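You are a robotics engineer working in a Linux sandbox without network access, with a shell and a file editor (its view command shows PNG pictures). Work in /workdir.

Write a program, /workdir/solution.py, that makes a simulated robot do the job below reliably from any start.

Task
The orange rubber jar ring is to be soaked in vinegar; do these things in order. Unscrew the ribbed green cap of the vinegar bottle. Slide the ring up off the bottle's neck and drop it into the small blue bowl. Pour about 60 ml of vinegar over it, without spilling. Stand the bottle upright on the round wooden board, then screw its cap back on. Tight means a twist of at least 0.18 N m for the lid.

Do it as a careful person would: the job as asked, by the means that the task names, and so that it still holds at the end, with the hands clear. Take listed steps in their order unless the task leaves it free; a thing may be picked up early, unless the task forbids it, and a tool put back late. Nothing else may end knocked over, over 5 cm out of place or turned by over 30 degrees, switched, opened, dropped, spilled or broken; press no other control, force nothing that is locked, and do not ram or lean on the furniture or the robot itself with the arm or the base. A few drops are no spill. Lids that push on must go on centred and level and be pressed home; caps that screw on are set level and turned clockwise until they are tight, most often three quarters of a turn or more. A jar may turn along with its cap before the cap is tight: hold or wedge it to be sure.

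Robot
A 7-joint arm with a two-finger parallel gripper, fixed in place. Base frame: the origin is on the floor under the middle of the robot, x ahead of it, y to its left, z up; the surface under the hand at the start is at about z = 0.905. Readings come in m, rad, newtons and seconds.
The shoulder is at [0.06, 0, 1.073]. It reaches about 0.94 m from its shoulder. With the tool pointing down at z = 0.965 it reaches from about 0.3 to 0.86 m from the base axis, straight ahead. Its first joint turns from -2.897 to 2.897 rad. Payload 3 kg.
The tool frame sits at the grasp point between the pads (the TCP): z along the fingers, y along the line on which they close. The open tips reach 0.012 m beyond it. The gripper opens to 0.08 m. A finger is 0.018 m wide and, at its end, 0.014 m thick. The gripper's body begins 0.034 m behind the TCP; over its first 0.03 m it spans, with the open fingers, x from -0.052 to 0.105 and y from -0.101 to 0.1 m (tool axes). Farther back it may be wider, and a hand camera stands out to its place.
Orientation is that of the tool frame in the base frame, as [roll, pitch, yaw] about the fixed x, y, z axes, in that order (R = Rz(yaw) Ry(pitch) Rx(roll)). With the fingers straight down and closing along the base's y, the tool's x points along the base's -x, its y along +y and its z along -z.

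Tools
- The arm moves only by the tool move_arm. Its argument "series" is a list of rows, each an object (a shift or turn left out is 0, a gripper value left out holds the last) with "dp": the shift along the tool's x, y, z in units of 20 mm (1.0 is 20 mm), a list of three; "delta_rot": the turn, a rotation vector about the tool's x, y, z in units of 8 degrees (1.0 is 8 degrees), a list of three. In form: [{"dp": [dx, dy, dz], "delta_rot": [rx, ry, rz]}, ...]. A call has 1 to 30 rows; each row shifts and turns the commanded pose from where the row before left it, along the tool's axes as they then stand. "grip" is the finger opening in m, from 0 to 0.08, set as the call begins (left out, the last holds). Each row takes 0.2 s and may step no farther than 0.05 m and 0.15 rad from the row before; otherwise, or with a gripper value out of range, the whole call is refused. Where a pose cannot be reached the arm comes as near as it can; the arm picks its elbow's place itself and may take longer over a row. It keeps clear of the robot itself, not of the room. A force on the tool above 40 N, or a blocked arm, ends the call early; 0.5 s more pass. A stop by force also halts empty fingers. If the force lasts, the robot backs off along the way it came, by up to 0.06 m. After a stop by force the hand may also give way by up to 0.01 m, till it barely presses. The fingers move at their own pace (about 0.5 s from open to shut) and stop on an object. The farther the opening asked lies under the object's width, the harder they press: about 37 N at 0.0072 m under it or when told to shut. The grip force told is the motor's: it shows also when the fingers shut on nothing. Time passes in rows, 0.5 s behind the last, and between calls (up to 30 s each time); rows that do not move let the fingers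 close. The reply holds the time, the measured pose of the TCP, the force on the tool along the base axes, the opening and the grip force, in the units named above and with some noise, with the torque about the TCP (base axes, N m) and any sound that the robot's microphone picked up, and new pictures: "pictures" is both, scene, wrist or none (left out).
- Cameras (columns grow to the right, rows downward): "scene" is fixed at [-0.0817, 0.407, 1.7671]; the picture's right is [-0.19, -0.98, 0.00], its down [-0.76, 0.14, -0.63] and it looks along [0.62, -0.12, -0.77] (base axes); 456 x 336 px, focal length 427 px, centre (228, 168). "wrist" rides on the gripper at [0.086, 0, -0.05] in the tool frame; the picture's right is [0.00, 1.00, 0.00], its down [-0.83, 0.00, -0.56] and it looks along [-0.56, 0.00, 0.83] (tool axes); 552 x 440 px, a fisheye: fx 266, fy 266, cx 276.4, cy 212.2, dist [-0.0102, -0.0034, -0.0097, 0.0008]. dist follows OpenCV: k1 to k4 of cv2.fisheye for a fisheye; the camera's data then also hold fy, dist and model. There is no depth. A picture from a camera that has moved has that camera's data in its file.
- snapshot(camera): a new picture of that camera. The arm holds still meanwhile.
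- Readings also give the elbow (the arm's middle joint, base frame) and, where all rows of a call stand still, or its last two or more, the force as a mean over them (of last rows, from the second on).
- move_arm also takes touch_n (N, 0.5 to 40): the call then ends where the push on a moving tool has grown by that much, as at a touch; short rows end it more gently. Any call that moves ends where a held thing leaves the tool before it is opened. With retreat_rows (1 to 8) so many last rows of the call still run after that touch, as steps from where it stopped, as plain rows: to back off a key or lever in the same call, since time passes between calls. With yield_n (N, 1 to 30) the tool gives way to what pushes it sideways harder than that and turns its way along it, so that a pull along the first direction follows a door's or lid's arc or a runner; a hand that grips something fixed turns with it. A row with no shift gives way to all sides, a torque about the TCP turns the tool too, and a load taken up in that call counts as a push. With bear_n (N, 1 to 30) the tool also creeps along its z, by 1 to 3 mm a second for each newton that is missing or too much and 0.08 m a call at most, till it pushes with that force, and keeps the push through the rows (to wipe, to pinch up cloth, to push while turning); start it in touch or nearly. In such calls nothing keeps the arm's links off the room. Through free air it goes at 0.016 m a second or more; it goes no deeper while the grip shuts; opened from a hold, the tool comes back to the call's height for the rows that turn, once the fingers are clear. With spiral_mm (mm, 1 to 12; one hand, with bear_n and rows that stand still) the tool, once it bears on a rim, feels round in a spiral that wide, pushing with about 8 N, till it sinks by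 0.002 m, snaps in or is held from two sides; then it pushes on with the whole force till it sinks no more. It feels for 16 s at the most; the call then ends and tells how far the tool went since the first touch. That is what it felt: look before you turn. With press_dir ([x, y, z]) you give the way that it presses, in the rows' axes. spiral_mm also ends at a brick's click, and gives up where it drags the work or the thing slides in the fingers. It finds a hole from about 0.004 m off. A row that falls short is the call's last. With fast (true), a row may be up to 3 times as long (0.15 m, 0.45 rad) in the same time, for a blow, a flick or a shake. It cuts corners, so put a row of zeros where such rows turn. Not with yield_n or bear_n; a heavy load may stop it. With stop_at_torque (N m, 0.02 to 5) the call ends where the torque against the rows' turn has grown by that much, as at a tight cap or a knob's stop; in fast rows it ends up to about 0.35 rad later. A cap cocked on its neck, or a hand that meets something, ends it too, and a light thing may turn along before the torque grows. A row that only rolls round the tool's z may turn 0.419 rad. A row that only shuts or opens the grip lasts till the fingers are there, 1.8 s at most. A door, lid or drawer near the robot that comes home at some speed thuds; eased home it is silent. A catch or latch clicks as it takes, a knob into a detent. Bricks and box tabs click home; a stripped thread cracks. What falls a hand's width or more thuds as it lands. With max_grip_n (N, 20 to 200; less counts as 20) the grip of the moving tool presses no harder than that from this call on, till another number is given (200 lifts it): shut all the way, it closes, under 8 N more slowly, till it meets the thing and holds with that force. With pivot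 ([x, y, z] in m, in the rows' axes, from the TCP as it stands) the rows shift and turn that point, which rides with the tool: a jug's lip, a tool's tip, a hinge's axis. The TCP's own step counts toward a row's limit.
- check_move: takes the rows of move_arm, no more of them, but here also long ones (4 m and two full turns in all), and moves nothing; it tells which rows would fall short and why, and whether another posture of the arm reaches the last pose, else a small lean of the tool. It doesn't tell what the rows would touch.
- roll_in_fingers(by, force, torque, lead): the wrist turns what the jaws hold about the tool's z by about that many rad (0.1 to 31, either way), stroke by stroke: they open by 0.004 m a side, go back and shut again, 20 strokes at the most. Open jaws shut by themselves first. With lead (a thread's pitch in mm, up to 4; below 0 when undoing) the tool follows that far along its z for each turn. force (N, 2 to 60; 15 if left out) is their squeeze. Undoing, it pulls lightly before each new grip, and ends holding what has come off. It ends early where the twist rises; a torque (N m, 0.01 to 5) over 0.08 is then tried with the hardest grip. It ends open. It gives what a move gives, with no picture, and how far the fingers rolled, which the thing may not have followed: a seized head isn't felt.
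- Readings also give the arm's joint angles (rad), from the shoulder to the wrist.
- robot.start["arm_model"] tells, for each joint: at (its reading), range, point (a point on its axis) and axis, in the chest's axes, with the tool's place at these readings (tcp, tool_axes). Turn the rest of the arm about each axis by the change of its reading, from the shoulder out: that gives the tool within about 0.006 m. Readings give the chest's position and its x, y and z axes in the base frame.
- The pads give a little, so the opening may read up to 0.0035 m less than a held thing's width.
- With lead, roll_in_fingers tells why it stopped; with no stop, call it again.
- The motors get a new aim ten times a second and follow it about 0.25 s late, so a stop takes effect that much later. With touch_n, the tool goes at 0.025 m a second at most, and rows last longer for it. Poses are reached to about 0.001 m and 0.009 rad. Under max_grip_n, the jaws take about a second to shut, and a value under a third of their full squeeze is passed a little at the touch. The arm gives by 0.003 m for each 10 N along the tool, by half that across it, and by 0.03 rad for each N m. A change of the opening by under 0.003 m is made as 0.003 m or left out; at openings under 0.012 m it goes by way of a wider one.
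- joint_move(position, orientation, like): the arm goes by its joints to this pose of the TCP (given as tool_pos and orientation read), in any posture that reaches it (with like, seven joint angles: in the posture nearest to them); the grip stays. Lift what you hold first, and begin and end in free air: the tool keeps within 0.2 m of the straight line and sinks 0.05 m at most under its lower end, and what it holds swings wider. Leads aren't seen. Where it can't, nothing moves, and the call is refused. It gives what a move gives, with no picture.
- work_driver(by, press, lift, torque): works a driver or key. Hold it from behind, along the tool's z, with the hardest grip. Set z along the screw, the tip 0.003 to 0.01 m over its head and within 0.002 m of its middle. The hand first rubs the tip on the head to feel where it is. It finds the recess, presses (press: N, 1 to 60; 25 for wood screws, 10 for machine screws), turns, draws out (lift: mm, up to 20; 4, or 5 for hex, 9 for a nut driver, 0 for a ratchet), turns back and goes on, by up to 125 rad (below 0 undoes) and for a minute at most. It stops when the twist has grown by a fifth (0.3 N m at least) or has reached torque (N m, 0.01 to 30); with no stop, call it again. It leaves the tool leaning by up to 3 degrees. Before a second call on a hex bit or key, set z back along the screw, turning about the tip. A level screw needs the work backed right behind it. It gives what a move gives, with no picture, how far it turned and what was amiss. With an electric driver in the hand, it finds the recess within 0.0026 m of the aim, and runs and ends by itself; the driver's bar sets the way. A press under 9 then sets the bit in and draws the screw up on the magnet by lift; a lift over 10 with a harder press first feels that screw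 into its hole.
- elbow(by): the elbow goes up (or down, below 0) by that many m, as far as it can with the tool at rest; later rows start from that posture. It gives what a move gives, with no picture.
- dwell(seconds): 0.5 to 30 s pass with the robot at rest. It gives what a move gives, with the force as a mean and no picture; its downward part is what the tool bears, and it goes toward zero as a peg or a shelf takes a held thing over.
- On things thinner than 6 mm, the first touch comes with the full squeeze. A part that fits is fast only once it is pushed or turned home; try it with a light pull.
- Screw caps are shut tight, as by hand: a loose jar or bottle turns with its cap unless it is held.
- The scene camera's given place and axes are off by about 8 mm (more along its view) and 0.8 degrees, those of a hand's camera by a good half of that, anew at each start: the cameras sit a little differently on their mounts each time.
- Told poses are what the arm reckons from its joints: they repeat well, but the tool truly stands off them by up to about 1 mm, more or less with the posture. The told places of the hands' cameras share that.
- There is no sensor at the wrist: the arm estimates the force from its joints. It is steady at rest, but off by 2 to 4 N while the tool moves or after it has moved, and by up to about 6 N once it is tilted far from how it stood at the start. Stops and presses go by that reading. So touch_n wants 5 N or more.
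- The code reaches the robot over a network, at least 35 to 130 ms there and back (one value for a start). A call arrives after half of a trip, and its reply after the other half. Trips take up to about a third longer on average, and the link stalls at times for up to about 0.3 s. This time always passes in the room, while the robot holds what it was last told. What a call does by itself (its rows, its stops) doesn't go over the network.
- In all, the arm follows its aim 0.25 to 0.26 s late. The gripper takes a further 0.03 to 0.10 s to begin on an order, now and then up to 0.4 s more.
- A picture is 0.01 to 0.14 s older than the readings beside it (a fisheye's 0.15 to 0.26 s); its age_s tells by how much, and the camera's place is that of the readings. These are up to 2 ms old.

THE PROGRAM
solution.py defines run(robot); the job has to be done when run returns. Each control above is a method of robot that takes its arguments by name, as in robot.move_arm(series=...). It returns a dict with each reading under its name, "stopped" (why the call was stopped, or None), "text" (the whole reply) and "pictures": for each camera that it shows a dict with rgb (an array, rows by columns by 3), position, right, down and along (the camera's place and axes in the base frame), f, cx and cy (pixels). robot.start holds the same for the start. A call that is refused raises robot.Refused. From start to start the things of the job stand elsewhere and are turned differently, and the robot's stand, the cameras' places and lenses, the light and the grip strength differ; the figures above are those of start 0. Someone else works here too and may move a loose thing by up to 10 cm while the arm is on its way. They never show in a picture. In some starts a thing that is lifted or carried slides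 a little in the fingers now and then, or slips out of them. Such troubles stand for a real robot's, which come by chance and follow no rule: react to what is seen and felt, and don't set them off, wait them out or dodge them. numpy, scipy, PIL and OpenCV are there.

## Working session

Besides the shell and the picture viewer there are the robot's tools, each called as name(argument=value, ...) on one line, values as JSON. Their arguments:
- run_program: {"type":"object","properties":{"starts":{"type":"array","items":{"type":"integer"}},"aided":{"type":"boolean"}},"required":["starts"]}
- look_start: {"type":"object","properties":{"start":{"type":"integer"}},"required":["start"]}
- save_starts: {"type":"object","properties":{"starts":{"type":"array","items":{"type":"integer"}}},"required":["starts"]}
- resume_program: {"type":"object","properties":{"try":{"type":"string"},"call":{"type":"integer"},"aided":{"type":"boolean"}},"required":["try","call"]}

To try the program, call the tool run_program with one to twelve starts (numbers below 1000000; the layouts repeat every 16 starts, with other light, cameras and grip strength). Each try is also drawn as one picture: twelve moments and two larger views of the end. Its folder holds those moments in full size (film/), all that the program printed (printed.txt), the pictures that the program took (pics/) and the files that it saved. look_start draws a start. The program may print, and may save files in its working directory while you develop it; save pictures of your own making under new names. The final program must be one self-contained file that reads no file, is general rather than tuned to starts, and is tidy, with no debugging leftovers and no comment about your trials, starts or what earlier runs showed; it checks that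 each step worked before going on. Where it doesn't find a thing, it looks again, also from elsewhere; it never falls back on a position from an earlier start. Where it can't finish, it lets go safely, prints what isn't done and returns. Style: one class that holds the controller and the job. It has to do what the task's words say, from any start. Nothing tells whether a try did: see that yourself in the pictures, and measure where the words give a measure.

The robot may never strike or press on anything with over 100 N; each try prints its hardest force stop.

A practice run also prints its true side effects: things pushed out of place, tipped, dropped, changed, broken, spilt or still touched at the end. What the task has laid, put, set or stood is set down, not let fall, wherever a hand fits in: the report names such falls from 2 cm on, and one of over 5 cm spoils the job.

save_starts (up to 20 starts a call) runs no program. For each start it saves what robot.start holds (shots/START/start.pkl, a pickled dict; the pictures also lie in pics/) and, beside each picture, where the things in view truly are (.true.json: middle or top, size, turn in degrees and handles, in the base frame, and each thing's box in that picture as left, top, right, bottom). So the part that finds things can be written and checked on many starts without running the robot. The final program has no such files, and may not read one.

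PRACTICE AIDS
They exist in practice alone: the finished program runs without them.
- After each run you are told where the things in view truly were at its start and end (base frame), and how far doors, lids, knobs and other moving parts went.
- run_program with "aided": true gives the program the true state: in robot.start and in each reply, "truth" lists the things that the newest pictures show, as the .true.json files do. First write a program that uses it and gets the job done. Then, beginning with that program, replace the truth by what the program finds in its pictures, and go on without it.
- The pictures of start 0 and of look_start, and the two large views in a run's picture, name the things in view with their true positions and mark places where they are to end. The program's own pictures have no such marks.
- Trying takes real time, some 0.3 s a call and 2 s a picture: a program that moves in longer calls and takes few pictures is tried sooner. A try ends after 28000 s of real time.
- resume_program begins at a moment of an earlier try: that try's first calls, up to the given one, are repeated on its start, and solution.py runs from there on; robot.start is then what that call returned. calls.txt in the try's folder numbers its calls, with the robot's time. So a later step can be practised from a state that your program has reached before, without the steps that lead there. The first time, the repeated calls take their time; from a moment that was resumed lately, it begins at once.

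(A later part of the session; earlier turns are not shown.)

```bash
cd /workdir; cat src/d3_find.py
```

```text
    def marks(self, name):
        """The parts by which a thing is known, and their heights over its foot."""
        if name == 'bottle':
            return {part: {'cap': CAP_SEAT + 0.008, 'ring': RING_SEAT, 'band': BAND_SEAT}[part]
                    for part in self.worn or ['band']}
        return {name: {'bowl': BOWL_H, 'board': BOARD_H, 'cap': 0.008, 'ring': 0.003}[name]}

    def spot(self, name, pictures, middle, reach):
        """Where near middle a thing fits the pictures best, and how well: 1 is enough."""
        cell = 0.001 if reach < 0.2 else 0.002
        scores = []
        for part, height in self.marks(name).items():
            fit, seen = np.sum([self.evidence(part, picture, middle + UP * height, reach, cell)
                                for picture in pictures], axis=0)
            scores.append(fit / (seen + 0.25 * np.sqrt(len(pictures))) / ENOUGH[part])
        score, grid = np.mean(scores, axis=0), level_grid(middle, reach, cell)
        best = np.unravel_index(score.argmax(), score.shape)
        weight = np.maximum(score - 0.85 * score[best], 1e-12) * (np.linalg.norm(grid - grid[best], axis=2) < 0.008)
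        return np.tensordot(weight, grid, 2) / weight.sum(), score[best]

    def see(self, name, picture):
        """Finds a thing again in a picture, at or near its last place, and tells whether it showed."""
        for reach in (0.015, 0.13):
            place, score = self.spot(name, [picture], self.place[name], reach)
            if score >= 1 and apart(place, self.place[name]) < reach - 0.005:
                self.place[name] = place
                return True
        return False

    def sight(self, name, picture):
        """The axis of the cap, or of the bare neck, from its outline: a place, and how surely each way is known."""
        if name == 'cap' or 'cap' in self.worn:
            radius, heights = CAP_R, (0.0, CAP_H) if name == 'cap' else (BAND_SEAT + 0.0025, CAP_SEAT + CAP_H - 0.0015)
        else:
            radius, heights = BAND_R, (BAND_SEAT - 0.002, BAND_SEAT + 0.002)
        place = self.place[name]
        for reach in (0.008, 0.003):
            place, _, _ = self.outline(picture, place, radius, heights, green_edge, reach, 0.001)
        along = (place - self.eye(picture)[0])[:2]
        return place, np.eye(2) - 0.95 * np.outer(along, along) / (along @ along)

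    def overlook(self, bearing, views):
        """Pictures from high over the table at this bearing, for each (tilt, side) of the views that can be reached."""
        hover = at(self.shoulder + 0.52 * way(bearing), self.table + 0.36)
        return [self.look() for tilt, side in views
                if self.travel([[(hover, attitude(bearing + side * DEG, tilt * DEG, np.pi))]]) is not None]

    def search(self, name):
        """Looks for a thing from several places, with both cameras."""
        last = at(self.place.get(name, self.shoulder + 0.6 * way(self.bearing(self.p))), self.table)
        for offset in (0.0, -0.5, 0.5):
            bearing = self.bearing(last) + offset
            if self.held == 'bottle':
                hover = at(self.shoulder + 0.55 * way(bearing), self.table + 0.3)
                pictures = [self.look() for side in (-90, -45, 0, 45, 90)
                            if self.travel([[(hover, attitude(bearing + side * DEG, 90 * DEG))]]) is not None]
            else:
                pictures = self.overlook(bearing, [(0, 90), (0, 0), (0, -90)])
            pictures.append(self.robot.snapshot(camera='scene')['pictures']['scene'])
            place, score = max((self.spot(name, [picture], last, 0.45) for picture in pictures), key=lambda x: x[1])
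            if score >= 1:
                self.place[name] = place
                return
        raise RuntimeError(f'the {name} is not to be seen')

    def survey(self):
        """Learns how the wrist camera sits, where the things stand, where the table is bare and what else is tall."""
        start, names = self.robot.start['pictures'], ('bottle', 'bowl', 'board')
        first = dict(start['wrist'], hand=(self.p, self.r, self.width))
        ahead = at(self.shoulder + 0.5 * way(self.bearing(self.p)), self.table)
        guesses = [self.spot(name, [start['scene']], ahead, 0.6) for name in names]
        middle = np.mean([place for place, score in guesses if score >= 1] or [ahead], axis=0)
        for offset in (0.0, 0.3, -0.3):
            bearing = self.bearing(middle) + offset
            down = self.overlook(bearing, [(0, 90), (0, 0), (0, -90)])
            slanting = self.overlook(bearing, [(30, side) for side in range(-80, 101, 36)])
            middle = self.shoulder + 0.6 * way(bearing)
            bare = self.calibrate([first] + down + slanting, middle)
            if bare is not None:
                break
        else:
            raise RuntimeError('the table does not show clearly')
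        for name in names:
            place, score = self.spot(name, down + slanting, at(middle, self.table), 0.55)
            if score >= 1:
                self.place[name] = place
            else:
                self.search(name)
        self.tall = self.tall_things(slanting)
        self.bare = self.wooden(bare, down + slanting)

    def wooden(self, places, pictures):
        """Those of these places on the table that have the tint of wood and lie amid others like them."""
        places = np.array([at(place, self.table) for place in np.unique(places.round(3), axis=0)])
        tints, seen = zip(*(self.sample(picture, places[None], self.tints(picture)) for picture in pictures))
        off = np.abs(np.concatenate(tints)[..., :2]).max(2)
        places = places[np.ma.median(np.ma.array(off, mask=~np.concatenate(seen)), axis=0).filled(1.0) < 0.17]
        around = np.array([0.07 * way(heading) for heading in np.arange(8) * np.pi / 4])
        return places[cKDTree(places).query(places[:, None] + around)[0].max(1) < 0.04]

    def free_places(self):
        """Places on the bare table, best first: away from the things and well within reach."""
        def merit(place):
            gap = min(apart(place, other) - radius for _, other, radius, _ in self.obstacles())
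            return min(gap, 0.15) - 0.5 * max(0.0, abs(apart(place, self.shoulder) - 0.57) - 0.08) - 0.05 * apart(
                place, self.p)
        return sorted(self.bare, key=merit, reverse=True)[:30]
```

```bash
cd /workdir; cat src/e_job.py src/f_tail.py src/z_dev.py
```

```text
    # ------------------------------------------------------------------ coming to things

    def come_to(self, name, paths_at, meant, lead=()):
        """Goes to the best of the paths at a thing and looks at it there; follows the thing if it has been moved.

        The look is taken after the path's poses named in lead. Gives the path's index and the picture.
        """
        for _ in range(4):
            place = self.place[name]
            paths = paths_at(place)
            index = self.travel(paths, meant)
            if index is None:
                raise RuntimeError(f'there is no way to get at the {name}')
            self.go(*(paths[index][k] for k in lead))
            picture = self.look()
            seen = self.see(name, picture)
            if seen and apart(self.place[name], place) < 0.015:
                return index, picture
            if lead:
                self.go(paths[index][0])
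            if not seen:
                self.search(name)
        raise RuntimeError(f'the {name} does not stay where it was seen')

    def check_still(self, name):
        """Looks once more that a thing is where it was, and gives the picture."""
        place, picture = self.place[name], self.look()
        if not self.see(name, picture) or apart(self.place[name], place) > 0.012:
            raise RuntimeError(f'the {name} is no longer where it was')
        return picture

    def side_headings(self, place, sides=(1, -1)):
        return self.bearing(place) + np.radians([side * angle for side in sides for angle in range(20, 121, 10)])

    def side_paths(self, place, height, lift, sides=(1, -1)):
        """Level ways in to the bottle's axis at this height and up again, each begun with a look from above."""
        centre = place + UP * height
        paths = []
        for heading in self.side_headings(place, sides):
            back = centre - 0.085 * way(heading)
            stations = (at(back, place[2] + 0.31), at(back, place[2] + 0.235), back, centre, centre + UP * lift / 2,
                        centre + UP * lift)
            paths.append([(p, attitude(heading, 90 * DEG)) for p in stations])
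        return paths

    def come_beside(self, height, lift, sides=(1, -1)):
        """Brings the open hand level with the bottle at this height, just short of it. Gives the path's last poses."""
        self.grip(0.08)
        index, _ = self.come_to('bottle', lambda place: self.side_paths(place, height, lift, sides), ('bottle',))
        self.go(self.side_paths(self.place['bottle'], height, lift, sides)[index][1])
        self.check_still('bottle')
        path = self.side_paths(self.place['bottle'], height, lift, sides)[index]
        self.go(path[2])
        return path[3:]

    # ------------------------------------------------------------------ the cap

    def cap_paths(self, seat, lean, sense):
        """Ways to a cap whose lower edge is at seat: a swing above it to see it from two sides, the way down, and
        a stroke about its axis, counter-clockwise for sense 1. On the table (sense 0) there is no stroke."""
        tilt, roll, stroke = lean
        centre = seat + UP * (0.012 * np.cos(tilt) + 0.009 * np.sin(tilt) + 0.0025)
        swing = sense * stroke or 70 * DEG
        paths = []
        for middle in self.bearing(seat) + np.radians(range(-40, 41, 5) if tilt and sense else range(-180, 180, 15)):
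            headings = middle + swing * np.linspace(-0.5, 0.5, 9)
            rs = [attitude(heading, tilt, roll) for heading in headings]
            hovers = [(centre + 0.06 * UP - 0.05 * np.sin(tilt) * way(heading), r) for heading, r in zip(headings, rs)]
            paths.append(hovers[::-2] + [(centre + 0.03 * UP, rs[0])] + [(centre, r) for r in rs[:9 if sense else 1]])
        return paths

    def choose_lean(self, sense):
        """The most upright way of holding the cap (tilt, roll, stroke) that the arm has room for at the bottle."""
        costs = []
        for lean in np.radians(LEANS):
            ranked = self.rate(self.cap_paths(self.place['bottle'] + UP * CAP_SEAT, lean, sense), ('bottle',))
            costs.append(ranked[0][0] if ranked else np.inf)
            if costs[-1] < 1.25:
                break
        if not np.isfinite(min(costs)):
            raise RuntimeError('the top of the bottle is out of reach')
        return np.radians(LEANS[int(np.argmin(costs))])

    def aim_at(self, name, sense):
        """Fixes the axis of the cap, or of the neck, from two sides and comes close over it. Gives the pose there."""
        def paths_at(place):
            return self.cap_paths(place + UP * (CAP_SEAT if name == 'bottle' else 0.0), self.lean, sense)

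        index, picture = self.come_to(name, paths_at, (name, 'table'))
        first, first_weight = self.sight(name, picture)
        self.go(*paths_at(first)[index][1:5])
        second, second_weight = self.sight(name, self.check_still(name))
        self.place[name] = at(np.linalg.solve(first_weight + second_weight,
                                              first_weight @ first[:2] + second_weight @ second[:2]), first[2])
        path = paths_at(self.place[name])[index]
        self.go_exactly(path[5])
        return path[6]

    def pinch_cap(self):
        if abs(self.grip(0.0) - 2 * CAP_R) > 0.004:
            raise RuntimeError('the fingers missed the cap')

    def bear(self, newtons, angle=0.0, wait=0, aside=0.0):
        """Presses straight down and turns the hand about the upright, while it moves aside by this much."""
        p, r = self.aim
        count = int(np.ceil(abs(angle) / (6 * DEG)))
        poses = [(p, r)] * wait + [(p + aside * k / count, turn(UP * angle * k / count) @ r) for k in range(1, count + 1)]
        self.follow(poses, bear_n=newtons, press_dir=(-r.T @ UP).tolist())

    def unload(self):
        """Takes the press off."""
        self.bear(2, wait=7)
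        self.aim = (at(self.aim[0], self.p[2]), self.aim[1])

    def twist(self, sense, centre, enough):
        """Turns the pinched cap, stroke by stroke, until enough(angle so far, twists felt) holds.

        The hand presses on the cap, so that the bottle's foot grips what it stands on and does not turn along.
        """
        tilt, _, stroke = self.lean
        parts = int(np.ceil(stroke / (35 * DEG)))
        twists = []
        while True:
            for part in range(parts):
                gently = sense < 0 and len(twists) * stroke / parts < 100 * DEG
                self.bear(12 if gently else 30, sense * stroke / parts, 0 if part else 4, 0.7 * at(centre - self.p, 0.0))
                twists.append(-sense * np.dot(self.reply['torque'], self.r[:, 2]) / self.r[2, 2])
                self.log('twist', len(twists) * stroke / parts / DEG, twists[-1], self.p - centre)
                if enough(len(twists) * stroke / parts, twists):
                    self.unload()
                    return
            self.unload()
            risen = min(len(twists) * stroke / parts / (300 * DEG), 1.0)
            centre = at(self.p, centre[2])
            hold = centre + UP * THREAD_RISE * (risen if sense > 0 else 1 - risen)
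            self.grip(0.056)
            r, count = self.aim[1], int(np.ceil(stroke / (0.14 if tilt else 0.4)))
            self.aim = (self.p, r)
            self.go((hold, r))
            self.follow([(hold, turn(-sense * UP * stroke * k / count) @ r) for k in range(1, count + 1)])
            self.go_exactly(self.aim)
            self.pinch_cap()

    def unscrew(self):
        self.grip(0.08)
        self.lean = self.choose_lean(1)
        pose = self.aim_at('bottle', 1)
        self.go_exactly(pose)
        self.pinch_cap()
        self.twist(1, pose[0], lambda angle, _: angle > 395 * DEG)
        stand, ring = self.aim, at(self.p, self.place['bottle'][2] + RING_SEAT)
        self.held = 'cap'
        self.shift(0.03 * UP, step=0.006)
        aside = 0.015 * self.r[:, 1]
        self.shift(aside)
        picture = self.look()
        stayed, came = (self.evidence('ring', picture, place, 0.004, 0.001)[0].max()
                        for place in (ring, ring + 0.027 * UP + aside))
        self.log('lift test', stayed, came)
        if came > stayed:
            self.shift(-aside)
            self.go((stand[0] - 0.004 * UP, stand[1]), touch_n=8)
            self.held = None
            raise RuntimeError('the bottle turned with its cap')
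        self.worn.remove('cap')
        self.place['bottle'] = at(ring, self.place['bottle'][2])
        self.shift(0.03 * UP - 0.04 * way(self.bearing(self.p)))

    def park_cap(self):
        for place in self.free_places():
            paths = [path[4:] for path in self.cap_paths(place, self.lean, 0)]
            index = self.travel(paths, ('table',))
            if index is not None:
                break
        else:
            raise RuntimeError('there is no free place for the cap')
        hover, above, (down, r) = paths[index]
        self.look()
        self.go(above, (down + 0.012 * UP, r), step=0.02)
        self.go((down - 0.012 * UP, r), touch_n=6)
        self.log('parked', self.p - down)
        self.held, self.place['cap'] = None, at(self.p, self.table)
        self.grip(0.06)
        self.go(above, hover, grip=0.08)
        if not self.see('cap', self.look()):
            self.search('cap')

    def uncap(self):
        """unscrew the cap"""
        if 'cap' in self.worn:
            self.unscrew()
        if self.held == 'cap':
            self.park_cap()

    def fetch_cap(self):
        self.grip(0.08)
        self.lean = self.choose_lean(-1)
        self.go_exactly(self.aim_at('cap', 0))
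        self.pinch_cap()
        self.held = 'cap'
        self.look()
        self.shift(0.07 * UP, step=0.02)

    def recap(self):
        """screw the cap back on"""
        if self.held != 'cap':
            self.fetch_cap()
        centre, r = self.aim_at('bottle', -1)
        self.go_exactly((centre + 0.019 * UP, r))
        self.go((centre - 0.004 * UP, r), touch_n=6)
        self.log('touched', self.p - centre)
        self.bear(10, wait=8)
        self.log('seated', self.p - centre)
        if self.p[2] > centre[2] + 0.008:
            self.unload()
            raise RuntimeError('the cap did not go over the neck')
        self.held, self.worn = None, ['cap']
        del self.place['cap']

        def tight(angle, twists):
            return angle > 395 * DEG and (np.mean(twists[-3:]) > np.mean(twists[:6]) + 0.14 or angle > 700 * DEG)

        self.twist(-1, centre, tight)
        self.place['bottle'] = at(self.p, self.place['bottle'][2])
        self.grip(0.08)
        self.shift(0.03 * UP)
        self.shift(0.04 * UP - 0.04 * way(self.bearing(self.p)))
        self.check_still('bottle')

    # ------------------------------------------------------------------ the ring

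    def slide_ring_off(self):
        (centre, r), *_ = self.come_beside(RING_SEAT - 0.001, 0.13)
        self.go_exactly((centre, r))
        if self.grip(0.039) < 0.045:
            raise RuntimeError('the fingers missed the ring')
        self.held = 'ring'
        for height, step in ((BOTTLE_H - 0.012, 0.01), (BOTTLE_H + 0.012, 0.004), (BOTTLE_H + 0.07, 0.012)):
            for _ in range(3):
                if self.go((at(centre, self.place['bottle'][2] + height), r), step=step):
                    break
            self.log('ring up')
        self.worn.remove('ring')
        self.look()

    def drop_ring(self):
        def paths_at(place):
            return [[(at(place + back * way(heading), self.table + height), attitude(heading, 45 * DEG))
                     for back, height in ((-0.03, 0.22), (0.0, 0.15), (0.008, 0.085))]
                    for heading in np.radians(range(-180, 180, 15))]

        index, _ = self.come_to('bowl', paths_at, ('bowl',))
        hover, above, low = paths_at(self.place['bowl'])[index]
        self.go(above, low, step=0.025)
        self.held = None
        self.grip(0.07)
        self.go(above, hover, grip=0.08)
        picture = self.check_still('bowl')
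        self.log('ring dropped')

    def move_ring(self):
        """slide the ring off the neck and drop it into the bowl"""
        if 'ring' in self.worn:
            self.slide_ring_off()
        self.drop_ring()

    # ------------------------------------------------------------------ the bottle

    def peek(self, place, heading, sense):
        """Two poses beside a place: the held bottle upright, and tipped so that the camera sees past it."""
        hand = at(place + 0.132 * sense * way(heading + 90 * DEG) - 0.11 * way(heading), self.table + 0.2)
        return [(hand, attitude(heading, 90 * DEG, sense * tip * DEG)) for tip in (0, 30)]

    def pour_paths(self, place):
        """Rolls that tip the held bottle's mouth over the bowl, in either sense and from every side."""
        paths = []
        for sense, heading in itertools.product((1, -1), self.side_headings(place)):
            hand = at(place + 0.132 * sense * way(heading + 90 * DEG) - GRASP_BACK * way(heading), self.table + 0.125)
            paths.append(self.peek(place, heading, sense) + [
                (hand + UP * rise, attitude(heading, 90 * DEG, sense * tip * DEG))
                for tip, rise in ((35, 0.04), (60, 0.0), (80, 0.0), (98, 0.0))])
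        return paths

    def stand_paths(self, place):
        """Ways to set the held bottle down on the board and draw the hand away."""
        paths = []
        for sense, heading in itertools.product((1, -1), self.side_headings(place)):
            hand = place + UP * (BOARD_H + GRASP_H) - GRASP_BACK * way(heading)
            back = hand - 0.085 * way(heading)
            paths.append(self.peek(place, heading, sense) + [
                (p, attitude(heading, 90 * DEG)) for p in (hand + 0.07 * UP, hand, back, back + 0.19 * UP)])
        return paths

    def grasp_side(self):
        """The side (1 or -1) from which the hand holds the bottle best all the way: taking, pouring and standing."""
        costs = {1: 0.0, -1: 0.0}
        for paths, meant, self.held in ((self.pour_paths(self.place['bowl']), ('bowl',), 'bottle'),
                                        (self.stand_paths(self.place['board']), ('board', 'table'), 'bottle'),
                                        (self.side_paths(self.place['bottle'], GRASP_H, 0.08), ('bottle',), None)):
            ranked = self.rate(paths, meant)
            for side in costs:
                costs[side] += min([cost for cost, _, q, _ in ranked if side * q[4] > 0.5], default=100.0)
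        self.log('sides', costs)
        return min(costs, key=costs.get)

    def take_bottle(self):
        (centre, r), *_ = self.come_beside(GRASP_H, 0.08, (self.grasp_side(),))
        self.go_exactly((centre - GRASP_BACK * r[:, 2], r))
        if abs(self.grip(0.0) - 2 * BOTTLE_R) > 0.005:
            raise RuntimeError('the fingers missed the bottle')
        self.held = 'bottle'
        self.look()
        self.shift(0.08 * UP, step=0.016)
        self.look()

    def weigh(self):
        """The time, and the upward force on the hand in ml of vinegar."""
        reply = self.note(self.robot.dwell(seconds=0.5))
        return reply['clock'], reply['mean force'][2] / NEWTON_PER_ML

    def let_flow(self, hand, r_at, amount):
        """Tips the bottle on by small steps until about this many ml have left it, and gives how many did.

        The force reading shifts with every move, so only its change while the arm rests tells the flow.
        """
        flowed, rate, since = 0.0, 0.0, None
        while self.tip < 97 * DEG:
            self.go((hand, r_at(self.tip)))
            clock, weight = self.weigh()
            while True:
                last_clock, last_weight = clock, weight
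                clock, weight = self.weigh()
                new = (weight - last_weight) / (clock - last_clock)
                self.log('pour', self.tip / DEG, weight, new, flowed)
                if not -4 < new < rate + 16:
                    continue
                new = new if new > 2.5 or flowed else 0.0
                gap = last_clock - (since or last_clock - 1.0)
                flowed += new * (clock - last_clock) + gap * (0.35 * rate + 0.65 * new)
                rate, since = max(new, 0.0), clock
                if flowed + 1.5 * rate > amount:
                    return flowed + 0.8 * rate
                if rate < 3.5:
                    break
            self.tip += (1.0 if flowed or self.poured else 2.0) * DEG
        return flowed

    def pour(self):
        """pour 60 ml of vinegar over the ring"""
        if self.held != 'bottle':
            self.take_bottle()
        index, picture = self.come_to('bowl', self.pour_paths, ('bowl',), lead=(1,))
        upright, peek, near, (hand, r), further, _ = self.pour_paths(self.place['bowl'])[index]
        sense = np.sign(unturn(r.T @ further[1])[2])
        while self.poured < WANTED_ML - 5:
            self.go(near, (hand, r), step=0.03)
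            self.look()
            self.poured += self.let_flow(hand, lambda tip: r @ turn([0, 0, sense * (tip - 60 * DEG)]), 15)
            self.go((hand, r))
            self.look()
            self.go(near, peek, step=0.03)
            self.check_still('bowl')
            self.log('poured', self.poured)
        self.go(upright)

    def stand_bottle(self):
        """stand the bottle on the board"""
        if self.held != 'bottle':
            self.take_bottle()
        index, _ = self.come_to('board', self.stand_paths, ('board', 'table'), lead=(1,))
        upright, _, above, (down, r), back, up = self.stand_paths(self.place['board'])[index]
        self.go(upright, above)
        self.go((down + 0.02 * UP, r), step=0.02)
        if self.go((down - 0.008 * UP, r), touch_n=8):
            raise RuntimeError('the bottle did not meet the board')
        self.log('stood', self.p - down)
        self.held, self.place['bottle'] = None, self.place['board'] + UP * BOARD_H
        self.grip(self.width + 0.007)
        self.grip(0.08)
        self.go(back, step=0.02)
        self.go(up)
        picture = self.check_still('bottle')
        self.see('board', picture)

    # ------------------------------------------------------------------ the job

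    def work(self):
        self.survey()
        self.uncap()
        self.move_ring()
        self.pour()
        self.stand_bottle()
        self.recap()

def run(robot):
    Job(robot).work()


import pickle, time as _time, traceback
np.set_printoptions(precision=4, suppress=True, linewidth=220)
KEY = {'bottle': 'condiment bottle', 'bowl': 'small bowl', 'board': 'round cheese board', 'cap': 'lid', 'ring': 'rubber jar seal'}


class Spy:
    def __init__(s, robot):
        s.r, s.start, s.truth, s.calls, s.notes = robot, robot.start, {}, [('start', {}, robot.start)], []
        s.take(robot.start)

    def take(s, o):
        for t in o.get('truth') or []:
            old = s.truth.get(t['name'])
            if old and t['name'] in (KEY['bowl'], KEY['board']) and apart(old['centre'], t['centre']) > 0.004:
                print('   [%d] !!MOVED %s %s -> %s' % (len(s.calls) - 1, t['name'], old['centre'], t['centre']))
            s.truth[t['name']] = t

    def __getattr__(s, name):
        if name == 'Refused':
            return s.r.Refused
        def call(**kw):
            o = getattr(s.r, name)(**kw)
            s.calls.append((name, kw, o)); s.take(o)
            extra = [l for l in o['text'].split('\n') if not l.startswith(('clock', 'tool_pos', 'orientation', 'ft_force', 'torque', 'grip_width', 'grasp_force', 'joint', 'elbow', 'chest', 'stops so far', 'mean force', 'truth', 'picture'))]
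            extra = [l[:260] for l in extra if l.strip() and '.png' not in l and l != 'taken']
            if extra: print('   [%d] %s %s' % (len(s.calls) - 1, name, ' | '.join(extra)))
            return o
        return call


def _log(self, tag, *more):
    o = self.reply
    T = self.robot.truth
    seen = {t['name'] for t in self.robot.calls[-1][2].get('truth') or []}
    tr = ' '.join('%s%s y%d t%d' % (n[:3], T[n]['centre'], T[n]['yaw'], T[n]['tilt']) for n in ('condiment bottle', 'lid', 'rubber jar seal') if n in seen)
    more = [round(float(m), 3) if isinstance(m, (float, np.floating)) else m for m in more]
    print('[%d] %.1fs %s' % (len(self.robot.calls) - 1, o['clock'], tag), *more, '| p', self.p, 'F', o['ft_force'], 'w', o['grip_width'], o['grasp_force'], tr, flush=True)


Job.log = _log


def _err(self, name, place):
    t = self.robot.truth.get(KEY[name])
    return ((np.array(place[:2]) - t['centre'][:2]) * 1000).round(1) if t else None


def _wrap(name):
    inner = getattr(Job, name)
    def outer(self, *a, **k):
        self.log('>> ' + name, self.q.round(2), *[x for x in a if isinstance(x, str)])
        try:
            return inner(self, *a, **k)
        except Exception as e:
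            if not getattr(e, 'told', 0): self.log('!!RAISED', name, repr(e)); e.told = 1
            raise
    setattr(Job, name, outer)


for _n in STEPS:
    if hasattr(Job, _n): _wrap(_n)

_spot, _sight, _aim_at, _look, _lean = Job.spot, Job.sight, Job.aim_at, Job.look, Job.choose_lean
def spot(self, name, pictures, middle, reach):
    place, score = _spot(self, name, pictures, middle, reach)
    print('   [%d] spot %s n%d reach %.3f score %.2f err %s' % (len(self.robot.calls) - 1, name, len(pictures), reach, score, _err(self, name, place)), place)
    if ASSIST and len(pictures) == 1 and 'hand' in pictures[0] and reach == 0.13 and (score < 1 or np.abs(_err(self, name, place)).max() > 6):
        print('   !!ASSIST'); return at(self.robot.truth[KEY[name]]['centre'], middle[2]), 2
    return place, score
def sight(self, name, picture):
    out = _sight(self, name, picture); print('   sight', name, _err(self, name, out[0])); return out
def aim_at(self, name, sense):
    out = _aim_at(self, name, sense); print('   aimed', name, _err(self, name, self.place[name])); return out
def look(self):
    import sys
    out = _look(self)
    self.robot.notes.append(dict(call=len(self.robot.calls) - 1, by=[sys._getframe(k).f_code.co_name for k in (1, 2, 3)], mount=self.mount.copy(), table=self.table, place=dict(self.place), worn=list(self.worn), held=self.held, wood=dict(self.wood), poured=self.poured))
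    return out
def choose_lean(self, sense):
    out = _lean(self, sense); print('   lean', np.degrees(out)); return out
Job.spot, Job.sight, Job.aim_at, Job.look, Job.choose_lean = spot, sight, aim_at, look, choose_lean
_run = run


def run(robot):
    spy = Spy(robot)
    try:
        _run(spy)
    except Exception:
        traceback.print_exc()
    finally:
        pickle.dump(spy.calls, open('calls.pkl', 'wb')); pickle.dump(spy.notes, open('notes.pkl', 'wb'))
        print('cpu %.0f' % _time.process_time() + '\n' * 1900)
```

```bash
cd /workdir; ls dev runs 2>/dev/null | head -120; cat dev/build.sh dev/resume.py dev/vis.py dev/show.sh; cat dev/t_vol1.py dev/t_vol2.py dev/t_band2.py
```

```text
dev:
base.py
build.sh
cal.pkl
cam.py
data.py
e1.py
e10.py
e11.py
e12.py
e13.py
e14.py
e2.py
e3.py
e4.py
e5.py
e6.py
e7.py
e8.py
e9.py
fake.py
kin.py
last.sh
mk_world.py
mont.py
resume.py
show.sh
t_band0.py
t_band1.py
t_band2.py
t_cal.py
t_cal2.py
t_cal3.py
t_cap.py
t_dbg.py
t_det.py
t_lay.py
t_plan.py
t_reach.py
t_tall.py
t_vol0.py
t_vol1.py
t_vol2.py
t_vol3.py
t_vol4.py
t_vol5.py
vis.py
world.pkl

runs:
002_start1
003_start1
004_start1
005_start1
006_start1
007_start1
008_start1
009_start17
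009_start4
009_start9
010_start1
011_start1
012_start1
013_start1
013_start10
013_start12
013_start3
013_start4
013_start7
014_start1
014_start10
014_start12
014_start3
014_start4
014_start7
015_start16
015_start18
015_start19
015_start21
015_start22
015_start23
015_start24
015_start25
015_start26
015_start27
015_start29
015_start31
016_start32
016_start34
016_start35
016_start38
016_start39
016_start46
017_start35
018_start35
019_start39
020_start39
021_start35
022_start39
023_start35
024_start38
025_start38
#!/bin/bash
# build.sh [extra]   (env ASSIST=1 lets the truth stand in where vision fails)
cd /workdir/src
{ cat a_head.py b_motion.py c_plan.py d[0-9]_*.py e_job.py f_tail.py; echo "ASSIST=${ASSIST:-0}"; echo "STEPS='survey search recover let_go unscrew park_cap slide_ring_off pick_ring drop_ring take_bottle pour stand_bottle fetch_cap recap'.split()"; cat $1 z_dev.py; } > ../solution.py
python3 -m py_compile ../solution.py


def resumed(robot, run, call):
    """A Job in the state of an earlier try at this call."""
    import pickle
    calls = pickle.load(open(f'/workdir/runs/{run}/calls.pkl', 'rb')); notes = pickle.load(open(f'/workdir/runs/{run}/notes.pkl', 'rb'))
    now = robot.start
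    robot.start = dict(calls[0][2], **{k: v for k, v in now.items() if k != 'pictures'})
    for _, _, o in calls[:call + 1]: robot.take(o)
    job = Job(robot)
    n = [n for n in notes if n['call'] <= call][-1]
    job.mount, job.table, job.place, job.worn, job.held, job.wood, job.poured = n['mount'], n['table'], n['place'], n['worn'], n['held'], n['wood'], n['poured']
    return job
"""Loads the sources for offline vision work."""
import sys,glob; sys.path.insert(0,'/workdir/dev')
from data import *
from mont import mont
import kin
src=''.join(open(f).read() for f in ['/workdir/src/a_head.py','/workdir/src/b_motion.py','/workdir/src/c_plan.py']+sorted(glob.glob('/workdir/src/d[0-9]_*.py')))
exec(compile(src,'src','exec'),globals())
open('/tmp/src.py','w').write(src)
np.set_printoptions(precision=4,suppress=True,linewidth=200)
class R0:
    def __init__(s,start): s.start=start
def job(run):
    C=calls(run); j=Job(R0(C[0][2])); out=[]
    for i,cam,p,t,last in pics(run):
        j.note(last)
        out.append((i,cam,j.tagged(p) if cam=='wrist' else p,t))
    return j,out
#!/bin/bash
# show.sh run-dir [grep pattern] [width]
sed -E -e 's/([0-9]\.[0-9]{3})[0-9]{3,}/\1/g' -e 's/ +/ /g' /workdir/runs/$1/printed.txt | grep -E "${2:-.}" | cut -c1-${3:-260}
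from vis import *
import pickle,sys
def looks(run):
    C=calls(run); N=pickle.load(open(f'/workdir/runs/{run}/notes.pkl','rb'))
    j=Job(R0(calls('016_start38')[0][2])); out=[]
    for n in N:
        o=C[n['call']][2]; j.note(o); out.append((n,j.tagged(o['pictures']['wrist'])))
    j.mount,j.table,j.wood=n['mount'],n['table'],n['wood']
    return j,out
if __name__=='__main__':
    j,out=looks(sys.argv[1]); ims=[]
    for n,p in out:
        u,v,_=j.pixels(p,at(n['place']['bowl'],j.table+0.03)[None]); u,v=int(u[0]),int(v[0])
        im=cv2.copyMakeBorder(p['rgb'][...,::-1].copy(),100,100,100,100,0)[v+100-75:v+100+75,u+100-85:u+100+85]
        im=cv2.resize(im,None,fx=1.7,fy=1.7,interpolation=cv2.INTER_CUBIC); cv2.putText(im,'%.0f'%(n['poured']),(3,14),0,0.5,(0,255,255),1); ims.append(im)
    mont(ims[1:],'/tmp/m.png',6)
from t_vol1 import *
import t_vol0
OUT=np.array([way(a) for a in np.linspace(0,2*np.pi,72,endpoint=False)])
RS=np.arange(0.026,0.062,0.0004); HS=np.arange(0.005,0.06,0.0004)
def score_map(j,p,c):
    img=np.float32(j.tints(p)[...,2]); e=j.eye(p)[0]
    S=[];N=[]
    for h in HS:
        pts=at(c,j.table+h)+OUT[:,None]*RS[:,None]
        v,seen=j.sample(p,pts,img)
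        hit=level_hit(np.broadcast_to(e,pts.shape),pts-e,j.table+BOWL_H)
        ok=seen&(np.linalg.norm((hit-c)[...,:2],axis=-1)<0.060)
        d=np.tanh((shifted(v,3)-shifted(v,-3))/0.25)
        S.append((d*ok).sum(0)); N.append(ok.sum(0))
    return np.array(S),np.array(N)
def best(S,N,rmin):
    s=S/(N+10)*(RS>rmin); i,k=np.unravel_index(s.argmax(),s.shape); return np.array([s[i,k],RS[k]*1000,HS[i]*1000]).round(2)
if __name__=='__main__':
    j,out=looks('024_start38'); ims=[]
    for k in range(7,len(out),2):
        pair=out[k:k+2]; cs=[j.spot('bowl',[p],n['place']['bowl'],0.015)[0] for n,p in pair]
        M=[score_map(j,p,c) for (n,p),c in zip(pair,cs)]; both=np.sum(M,0); rmin=0.03 if k==7 else 0.038
        print(pair[0][0]['poured'],best(*M[0],rmin),best(*M[1],rmin),best(*both,rmin))
        ims.append(cv2.applyColorMap(np.uint8(np.clip(both[0]/(both[1]+10),0,1)*255)[::-1],cv2.COLORMAP_JET))
    for run in('016_start34','016_start46'):
        j,out=t_vol0.peeks(run)
        for n,p,t in out[-3:]:
            j.mount,j.table,j.wood=n['mount'],n['table'],n['wood']; c=j.spot('bowl',[p],n['place']['bowl'],0.015)[0]
            M=score_map(j,p,c); print(run,round(n['poured']),best(*M,0.033)); ims.append(cv2.applyColorMap(np.uint8(np.clip(M[0]/(M[1]+10),0,1)*255)[::-1],cv2.COLORMAP_JET))
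    mont(ims,'/tmp/m.png',6,2.5)
from vis import *
import pickle
def band_looks(runs):
    out=[]
    for run in runs:
        j,P=job(run); N=pickle.load(open(f'/workdir/runs/{run}/notes.pkl','rb')); byc={i:(p,t) for i,cam,p,t in P if cam=='wrist'}
        for n in N:
            if n['worn']==[] and n['held']!='bottle' and n['by'][0] in('come_to','check_still') and n['by'][1] in('aim_at','come_beside','stand_bottle'):
                p,t=byc[n['call']]
                if 'condiment bottle' not in t: continue
                c=np.array(t['condiment bottle']['centre']); foot=at(c,n['place']['bottle'][2])
                if apart(p['hand'][0],c)<0.12: out.append((run,j,n,p,foot))
    return out
if __name__=='__main__':
    ims=[]
    for run,j,n,p,foot in band_looks(['016_start34','016_start38','016_start39','016_start46']):
        j.mount,j.table,j.wood=n['mount'],n['table'],n['wood']
        u,v,_=j.pixels(p,(foot+UP*0.215)[None]); u,v=int(u[0]),int(v[0]); S=3
        im=cv2.copyMakeBorder(p['rgb'][...,::-1].copy(),100,100,100,100,0)[v+100-45:v+100+45,u+100-50:u+100+50]
        im=cv2.resize(im,None,fx=S,fy=S,interpolation=cv2.INTER_CUBIC)
        o=np.array([way(a) for a in np.linspace(0,6.28,40)])
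        for h,r,col in((0.210,0.0152,(0,0,255)),(0.214,0.0152,(255,0,0)),(0.233,0.0135,(0,255,255))):
            a,b,_=j.pixels(p,foot+UP*h+o*r)
            for x,y in zip(a,b): cv2.circle(im,(int((x-u+50.5)*S),int((y-v+45.5)*S)),1,col,-1)
        e=j.eye(p)[0]-foot-UP*0.212
        cv2.putText(im,'%s %s dep %.0f d %.0f tb %.1f'%(run[-2:],n['by'][1][:6],np.degrees(np.arctan2(e[2],np.hypot(*e[:2]))),np.linalg.norm(e)*1000,(n['table']-0.905)*1000),(3,14),0,0.45,(0,255,255),1); ims.append(im)
    mont(ims,'/tmp/m.png',5)
```

```bash
cd /workdir; cat dev/fake.py dev/mont.py; ls -d */ ; ls -t dev | head -20
```

```text
"""Kinematic stand-in for the robot, to check plans offline. usage: fake.py [-v] [-s seed] layouts"""
import sys,copy,time,pickle; sys.path.insert(0,'/workdir/dev')
from kin import load,truth
import numpy as np
src=''.join(open('/workdir/src/'+f).read() for f in 'a_head.py b_motion.py c_plan.py d1_camera.py d2_things.py d3_find.py e_job.py'.split())
open('/tmp/fsrc.py','w').write(src); exec(compile(src,'/tmp/fsrc.py','exec'),globals())
np.set_printoptions(precision=3,suppress=True,linewidth=200)
WORLD=pickle.load(open('/workdir/dev/world.pkl','rb'))
KEY = {'bottle': 'condiment bottle', 'bowl': 'small bowl', 'board': 'round cheese board'}
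class Fake:
    class Refused(Exception): pass
    def __init__(s,n):
        s.start=load(n); s.k=Job(s); s.q=s.k.q.copy(); s.p,s.R=s.k.p,s.k.r; s.t=0; s.w=0.08; s.job=None; s.fz=0; s.worst=1
    def reply(s,stop=None,text=''):
        d=dict(s.start); d.update(stopped=stop,text=text,clock=round(s.t,1),tool_pos=s.p.tolist(),orientation=roll_pitch_yaw(s.R),ft_force=[0,0,0],torque=[0,0,0],grip_width=s.w,grasp_force=2); d['joint angles']=s.q.tolist(); d['mean force']=[0,0,s.fz]
        return d
    def tall(s):
        j=s.job
        if j.tall is not None:
            keep,j.place=j.place,{}; tb,j.table=j.table,0; s.worst=min(s.worst,j.clearance(s.q[None])[0]); j.place,j.table=keep,tb
    def move_arm(s,series,grip=None,**kw):
        text='';stop=None
        if grip is not None:
            if grip==0: grip=0.031 if abs(s.R[2,2])>0.3 else 0.0635
            if grip==0.039: grip=0.055
            s.w=grip
        for r in series:
            dp=np.array(r['dp'])*0.02; w=np.array(r['delta_rot'])*8*DEG
            assert np.linalg.norm(dp)<=0.0501 and (np.linalg.norm(w)<=0.15 or (np.linalg.norm(w[:2])<1e-6 and abs(w[2])<=0.419 and np.linalg.norm(dp)<1e-9)),(dp,w)
            if 'touch_n' in kw: dp*=0.75; stop='changed by as much as was asked'
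            s.p=s.p+s.R@dp; s.R=s.R@turn(w); q,e,_=s.k.solve(s.q[None],s.p[None],s.R[None],6); s.q=q[0]; s.t+=0.2
            if e[0]>2e-3: text='out of reach %s %s'%(e,s.q)
        s.t+=0.55; s.tall()
        return s.reply(stop,text)
    def joint_move(s,position,orientation,like):
        s.t+=1.5+1.6*np.abs(np.array(like)-s.q).max(); s.q=np.array(like); s.p=np.array(position); s.R=Rotation.from_euler('xyz',orientation).as_matrix()
        if V: print('      jump',s.p,s.q.round(2))
        s.tall()
        return s.reply()
    def snapshot(s,camera): return s.reply()
    def dwell(s,seconds):
        s.t+=seconds+0.55
        if s.R[2,0]<0.17: s.fz+=0.06
        return s.reply()
class Blind(Job):
    def log(s,*a):
        if V and a[0] not in('twist','pour'): print('  ',*a)
    def survey(s):
        T=truth(s.n); s.place={k:at(T[v]['centre'],s.table) for k,v in KEY.items()}
        tall,s.bare=WORLD.get(s.n) or (None,np.array([a*s.place['bottle']+b*s.place['bowl']+(1-a-b)*s.place['board']+o*way(h) for a in(.2,.4) for b in(.2,.4) for o in(.05,.1) for h in range(6)]))
        if SEED:
            rng=np.random.default_rng(SEED*100+s.n); name=list(KEY)[SEED%3]
            for _ in range(100):
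                new=s.place[name]+rng.uniform(0.06,0.1)*way(rng.uniform(0,7))
                if min(apart(new,p) for k,p in s.place.items() if k!=name)>0.14 and apart(new,s.shoulder)<0.85: break
            s.place[name]=new
        s.tall=None if tall is None else cKDTree(tall)
        b=s.bearing(np.mean(list(s.place.values()),0)); s.overlook(b,[(0,90),(0,0),(0,-90)]+[(30,x) for x in range(-80,101,36)]); s.robot.worst=1
    def see(s,name,picture): return True
    def sight(s,name,picture): return s.place[name],np.eye(2)
    def evidence(s,*a): return np.ones((2,3,3))
    def volume(s,*a): return None
    def ring_in_bowl(s,*a): return True
    def bottle_came_along(s,*a): return False
    def check_hold(s,*a): pass
    def look(s): s.follow([s.aim]*2)
args=sys.argv[1:]; V='-v' in args; args=[a for a in args if a!='-v']; SEED=0
if args[:1]==['-s']: SEED=int(args[1]); args=args[2:]
if __name__=='__main__':
    for n in (map(int,args) if args else range(16)):
        f=Fake(n); j=Blind(f); j.n=n; f.job=j; t0=time.time(); leans=[]
        def cl(sense,inner=j.choose_lean): o=inner(sense); leans.append(np.degrees(o).round()); return o
        j.choose_lean=cl
        try:
            j.survey()
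            for step in (j.uncap,j.move_ring,j.pour,j.stand_bottle,j.recap): step()
            print(n,'ok',round(f.t),'cpu',round(time.time()-t0,1),*leans,'tall %.3f'%f.worst,flush=True)
        except RuntimeError as e: print(n,'FAIL',e,round(f.t),{k:(round(apart(p,j.shoulder),2),round(np.degrees(j.bearing(p)))) for k,p in j.place.items()},flush=True)
import sys,cv2,numpy as np
def mont(files,out,cols=3,scale=1.0,crop=None):
    ims=[]
    for f in files:
        im=cv2.imread(f) if isinstance(f,str) else f
        if crop: im=im[crop[1]:crop[3],crop[0]:crop[2]]
        im=cv2.resize(im,None,fx=scale,fy=scale,interpolation=cv2.INTER_CUBIC if scale>1 else cv2.INTER_AREA)
        if isinstance(f,str): cv2.putText(im,'/'.join(f.split('/')[-3::2]).replace('.png',''),(3,14),0,0.45,(0,255,255),1)
        ims.append(im)
    h=max(i.shape[0] for i in ims); w=max(i.shape[1] for i in ims)
    M=np.zeros((h*((len(ims)+cols-1)//cols),w*cols,3),np.uint8)
    for k,i in enumerate(ims): M[k//cols*h:k//cols*h+i.shape[0],k%cols*w:k%cols*w+i.shape[1]]=i
    cv2.imwrite(out,M)
if __name__=='__main__':
    a=sys.argv; crop=None if a[4]=='-' else list(map(int,a[4].split(',')))
    mont(a[5:],a[1],int(a[2]),float(a[3]),crop)
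__pycache__/
dev/
old/
pics/
runs/
shots/
src/
start0/
t_band2.py
t_vol5.py
t_vol4.py
e14.py
t_vol3.py
t_vol2.py
t_vol1.py
t_vol0.py
e13.py
resume.py
e11.py
e12.py
t_dbg.py
t_reach.py
fake.py
world.pkl
mk_world.py
build.sh
t_band1.py
t_band0.py
```

```bash
cd /workdir; cat dev/t_vol3.py dev/t_vol4.py dev/t_vol5.py dev/t_vol0.py; cat dev/e13.py dev/e14.py dev/e12.py dev/e11.py; cat dev/data.py
```

```text
from vis import *
import pickle
ims=[]
for run in('016_start34','016_start38','016_start46'):
    j,P=job(run); N=pickle.load(open(f'/workdir/runs/{run}/notes.pkl','rb')); byc={i:(p,t) for i,cam,p,t in P if cam=='wrist'}
    sel=[n for n in N if n['by'][0]=='take_bottle'][-1:]+[n for n in N if n['by'][:2]==['check_still','pour']][-1:]+[n for n in N if n['by'][:2]==['check_still','stand_bottle']][-1:]
    ims+=[byc[n['call']][0]['rgb'][...,::-1].copy() for n in sel]
mont(ims,'/tmp/m.png',3)
from t_vol2 import *
j,out=looks('025_start38'); ims=[]; ups=[out[0]]+out[3::3]
for k in range(1,len(out),3):
    pair=out[k:k+2]; cs=[j.spot('bowl',[p],n['place']['bowl'],0.015)[0] for n,p in pair]
    M=[score_map(j,p,c) for (n,p),c in zip(pair,cs)]; both=np.sum(M,0); rmin=0.03 if k<8 else 0.036
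    print(pair[0][0]['poured'],best(*M[0],rmin),best(*M[1],rmin),best(*both,rmin))
    n,p=pair[0]
    u,v,_=j.pixels(p,at(n['place']['bowl'],j.table+0.03)[None]); u,v=int(u[0]),int(v[0])
    im=cv2.copyMakeBorder(p['rgb'][...,::-1].copy(),100,100,100,100,0)[v+100-75:v+100+75,u+100-85:u+100+85]
    im=cv2.resize(im,None,fx=1.7,fy=1.7,interpolation=cv2.INTER_CUBIC); cv2.putText(im,'%.0f'%(n['poured']),(3,14),0,0.5,(0,255,255),1); ims.append(im)
ims.append(ims[0]*0)
for n,p in ups:
    ims.append(p['rgb'][190:440,140:420,::-1].copy())
mont(ims,'/tmp/m.png',6)
from t_vol2 import *
j,out=looks('025_start38'); ups=[out[0]]+out[3::3]; C=calls('025_start38')
ims=[]
for n,p in ups:
    T={t['name']:t for t in C[n['call']][2]['truth']}; c=np.array(T['condiment bottle']['centre']); foot=c-UP*0.1165
    P,R,_=p['hand']; head=np.arctan2(R[1,2],R[0,2])
    o=np.array([way(head+a) for a in np.radians(np.linspace(-100,100,201))])
    hs=np.arange(0.14,0.02,-0.00025)
    pts=foot+UP*hs[:,None,None]+o[None]*0.0305
    v,_=j.sample(p,pts); ims.append(np.uint8(v[...,::-1]))
    t,_=j.sample(p,pts,j.tints(p)); prof=t[:,60:140].mean(1)
    red=np.gradient(blur(np.float32(prof[:,0:1]),2)[:,0]); lig=np.gradient(blur(np.float32(prof[:,2:3]),2)[:,0])
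    print(n['poured'],(c-P)@R*1000,'light edge %.1f'%(hs[lig.argmin()]*1000),'red edge %.1f'%(hs[red.argmin()]*1000))
    for h in range(20,140,10): cv2.line(ims[-1],(0,int((140-h)*4)),(8,int((140-h)*4)),(0,255,255)); cv2.putText(ims[-1],str(h),(9,int((140-h)*4)+4),0,0.35,(0,255,255))
mont(ims,'/tmp/m.png',9)
from vis import *
import pickle
def peeks(run):
    j,P=job(run); N=pickle.load(open(f'/workdir/runs/{run}/notes.pkl','rb')); byc={i:(p,t) for i,cam,p,t in P if cam=='wrist'}
    out=[]
    for n in N:
        if 'pour' in n['by'][1:2] and n['by'][0] in('come_to','check_still'):
            out.append((n,)+byc[n['call']])
    return j,out
if __name__=='__main__':
    ims=[]
    for run in('016_start34','016_start38','016_start39','016_start46'):
        j,out=peeks(run); row=[]
        for n,p,t in out:
            j.mount,j.table=n['mount'],n['table']
            u,v,_=j.pixels(p,at(n['place']['bowl'],j.table+0.03)[None]); u,v=int(u[0]),int(v[0])
            im=cv2.copyMakeBorder(p['rgb'][...,::-1].copy(),100,100,100,100,0)[v+100-75:v+100+75,u+100-85:u+100+85]
            im=cv2.resize(im,None,fx=1.7,fy=1.7,interpolation=cv2.INTER_CUBIC); cv2.putText(im,'%s %.0f'%(run[-2:],n['poured']),(3,14),0,0.5,(0,255,255),1); row.append(im)
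        ims+=row+[np.zeros_like(row[0])]*(6-len(row))
    mont(ims,'/tmp/m.png',6)
def run(robot):
    b=B(robot)
    b.still(1,pictures='wrist')
    def st(tag):
        o=b.last; T=b.truth
        print(tag,b.p,'F',o['ft_force'],'T',o['torque'],[(T[n]['centre'],T[n]['yaw'],T[n]['tilt']) for n in('condiment bottle','lid')],(o['stopped'] or '')[:50],flush=True)
    c,R=b.p.copy(),b.R.copy(); b.cp=(c,R)
    def bear(n,ang=0,wait=0,aside=np.zeros(3)):
        p,r=b.cp; k=int(np.ceil(abs(ang)/6))
        poses=[(p+aside*(i+1)/wait,r) for i in range(wait)]+[(p+aside*(wait>0),rotv(UP*np.radians(ang)*(i+1)/k)@r) for i in range(k)]
        b.take(robot.move_arm(series=b.rows(poses),bear_n=n,press_dir=(-r.T@UP).tolist()))
    st('start')
    for n in (20,25):
        bear(n,wait=8); st('press %d'%n)
        bear(n,wait=4,aside=(c-b.p)*[1,1,0]); st('centred')
        bear(n,12); st('turned')
        bear(n,-12); st('back')
    bear(30,wait=8); st('press 30')
    bear(30,wait=4,aside=(c-b.p)*[1,1,0]); st('centred')
    p,r=b.cp
    b.go(p-0.0015*UP,r); st('more')
    for k in range(3):
        p,r=b.cp if b.cp else (b.p,b.R)
        b.go(p,rotv(UP*np.radians(12))@r,turn=0.1); st('turned')


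def run(robot):
    j = resumed(robot, RUN, CALL)
    paths = j.pour_paths(j.place['bowl'])
    index = int(np.argmin([np.linalg.norm(p[1][0] - j.p) + np.linalg.norm(unturn(p[1][1].T @ j.r)) for p in paths]))
    upright, peek, near, (hand, r), further, _ = paths[index]
    sense = np.sign(unturn(r.T @ further[1])[2])
    j.go(upright); j.look(); j.go(peek)
    for tip in TIPS:
        j.go(near, (hand, r), step=0.03)
        j.go((hand, r @ turn([0, 0, sense * (tip - 6 - 60) * DEG])))
        j.go((hand, r @ turn([0, 0, sense * (tip - 60) * DEG])))
        t0 = j.reply['clock']; rec = [(0, j.reply['ft_force'][2])]
        for k in range(12):
            o = j.note(robot.dwell(seconds=0.5)); rec.append((round(o['clock'] - t0, 1), o['mean force'][2]))
        print('tip', tip, 'measured %.2f' % np.degrees(np.arccos(j.r[2, 0])), 'ml', [(t, round((f - rec[-1][1]) / 0.00981)) for t, f in rec], flush=True)
        j.go((hand, r)); j.go(near, peek, step=0.03)
        j.poured = tip
        j.look()
        j.go((peek[0] + 0.07 * UP + 0.06 * peek[1][:, 2], peek[1]), step=0.03); j.look(); j.go(upright, step=0.03); j.follow([j.aim] * 8); j.look(); j.go(peek)
def run(robot):
    b=B(robot)
    b.still(1,pictures='wrist')
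    R=b.R.copy()
    def ring(): t=b.truth['rubber jar seal']; return np.array(t['centre']),t['tilt']
    c=b.T('condiment bottle')*[1,1,0]
    for h in (0.16,0.155,0.15,0.145,0.14,0.13,0.12):
        b.go(c+[0,0,0.905+h],R,step=0.02,grip=0.08)
        o=b.still(1,grip=0.04); print('h',round(b.p[2]-0.905,4),o['grip_width'],o['grasp_force'])
        b.still(1,grip=0.08)
    b.go(c-0.1*R[:,2]+[0,0,1.0],R,step=0.02,pictures='wrist')
    b.go(c+[0,0,1.0725],R,step=0.02)
    b.go(c+[0,0,1.0725],R,step=0.02)
    o=b.still(1,grip=0.039)
    b.go(c+[0,0,1.128],R,step=0.01)
    for z in np.arange(1.129,1.152,0.001):
        o=b.go(c+[0,0,z],R); print(round(b.p[2],4),ring(),o['grip_width'],o['grasp_force'],(o['stopped'] or '')[:40])
def run(robot):
    b=B(robot)
    b.still(1,pictures='wrist')
    R=b.R.copy()
    def ring(): t=b.truth['rubber jar seal']; return np.array(t['centre']),t['tilt']
    V=[(-4.5,0.038,200,0.02,0),(-4.5,0.038,200,0.035,0),(-4.5,0.038,200,0.012,0),(-4.5,0.036,200,0.02,2),(-4.5,0.040,200,0.02,-2),(-4.5,0.038,200,0.02,0),(-4.5,0.038,200,0.035,0)]
    for off,g,mg,step,fwd in V:
        c=b.T('condiment bottle')*[1,1,0]+R[:,2]*fwd/1000
        b.go(c+[0,0,1.0775+off/1000],R,step=0.02,grip=0.08)
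        b.go(c+[0,0,1.0775+off/1000],R,step=0.02)
        t0=ring()[1]
        if t0>12: print('tilted',t0); break
        o=b.still(1,grip=g,max_grip_n=mg); w0=o['grip_width']
        o=b.go(c+[0,0,1.11],R,step=0.01); r0,t1=ring(); d0=r0[2]-b.p[2]; w1,f1=o['grip_width'],o['grasp_force']; bz=b.T('condiment bottle')[2]
        o=b.go(c+[0,0,1.19],R,step=step); zs=b.p[2]
        o=b.go(c+[0,0,1.2],R,step=0.01); r1,t2=ring()
        print('off',off,'g',g,'step',step,'fwd',fwd,'| tilt0',t0,'w0',w0,'w1',w1,f1,'d0 %.1f'%(d0*1000),'t',t1,'stop at',zs,'-> d %.1f'%((r1[2]-b.p[2])*1000),'t',t2,'w',o['grip_width'],o['grasp_force'],flush=True)
        if r1[2]>1.14:
            b.go(c+[0,0,1.15],R,step=0.02)
            b.go(c+[0,0,1.11],R,step=0.02)
            b.go(c+[0,0,1.0785-(ring()[0][2]-b.p[2])],R,step=0.006)
        b.still(1,grip=0.08,max_grip_n=200)
import pickle, numpy as np, glob
def calls(run): return pickle.load(open(f'/workdir/runs/{run}/calls.pkl','rb'))
def pics(run):
    """(call index, picture, truth dict, last readings)"""
    out=[]; last=None
    for i,(n,kw,o) in enumerate(calls(run)):
        if 'tool_pos' in o: last=o
        for cam,p in (o.get('pictures') or {}).items():
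            out.append((i,cam,p,{t['name']:t for t in o.get('truth') or []},last))
    return out
```

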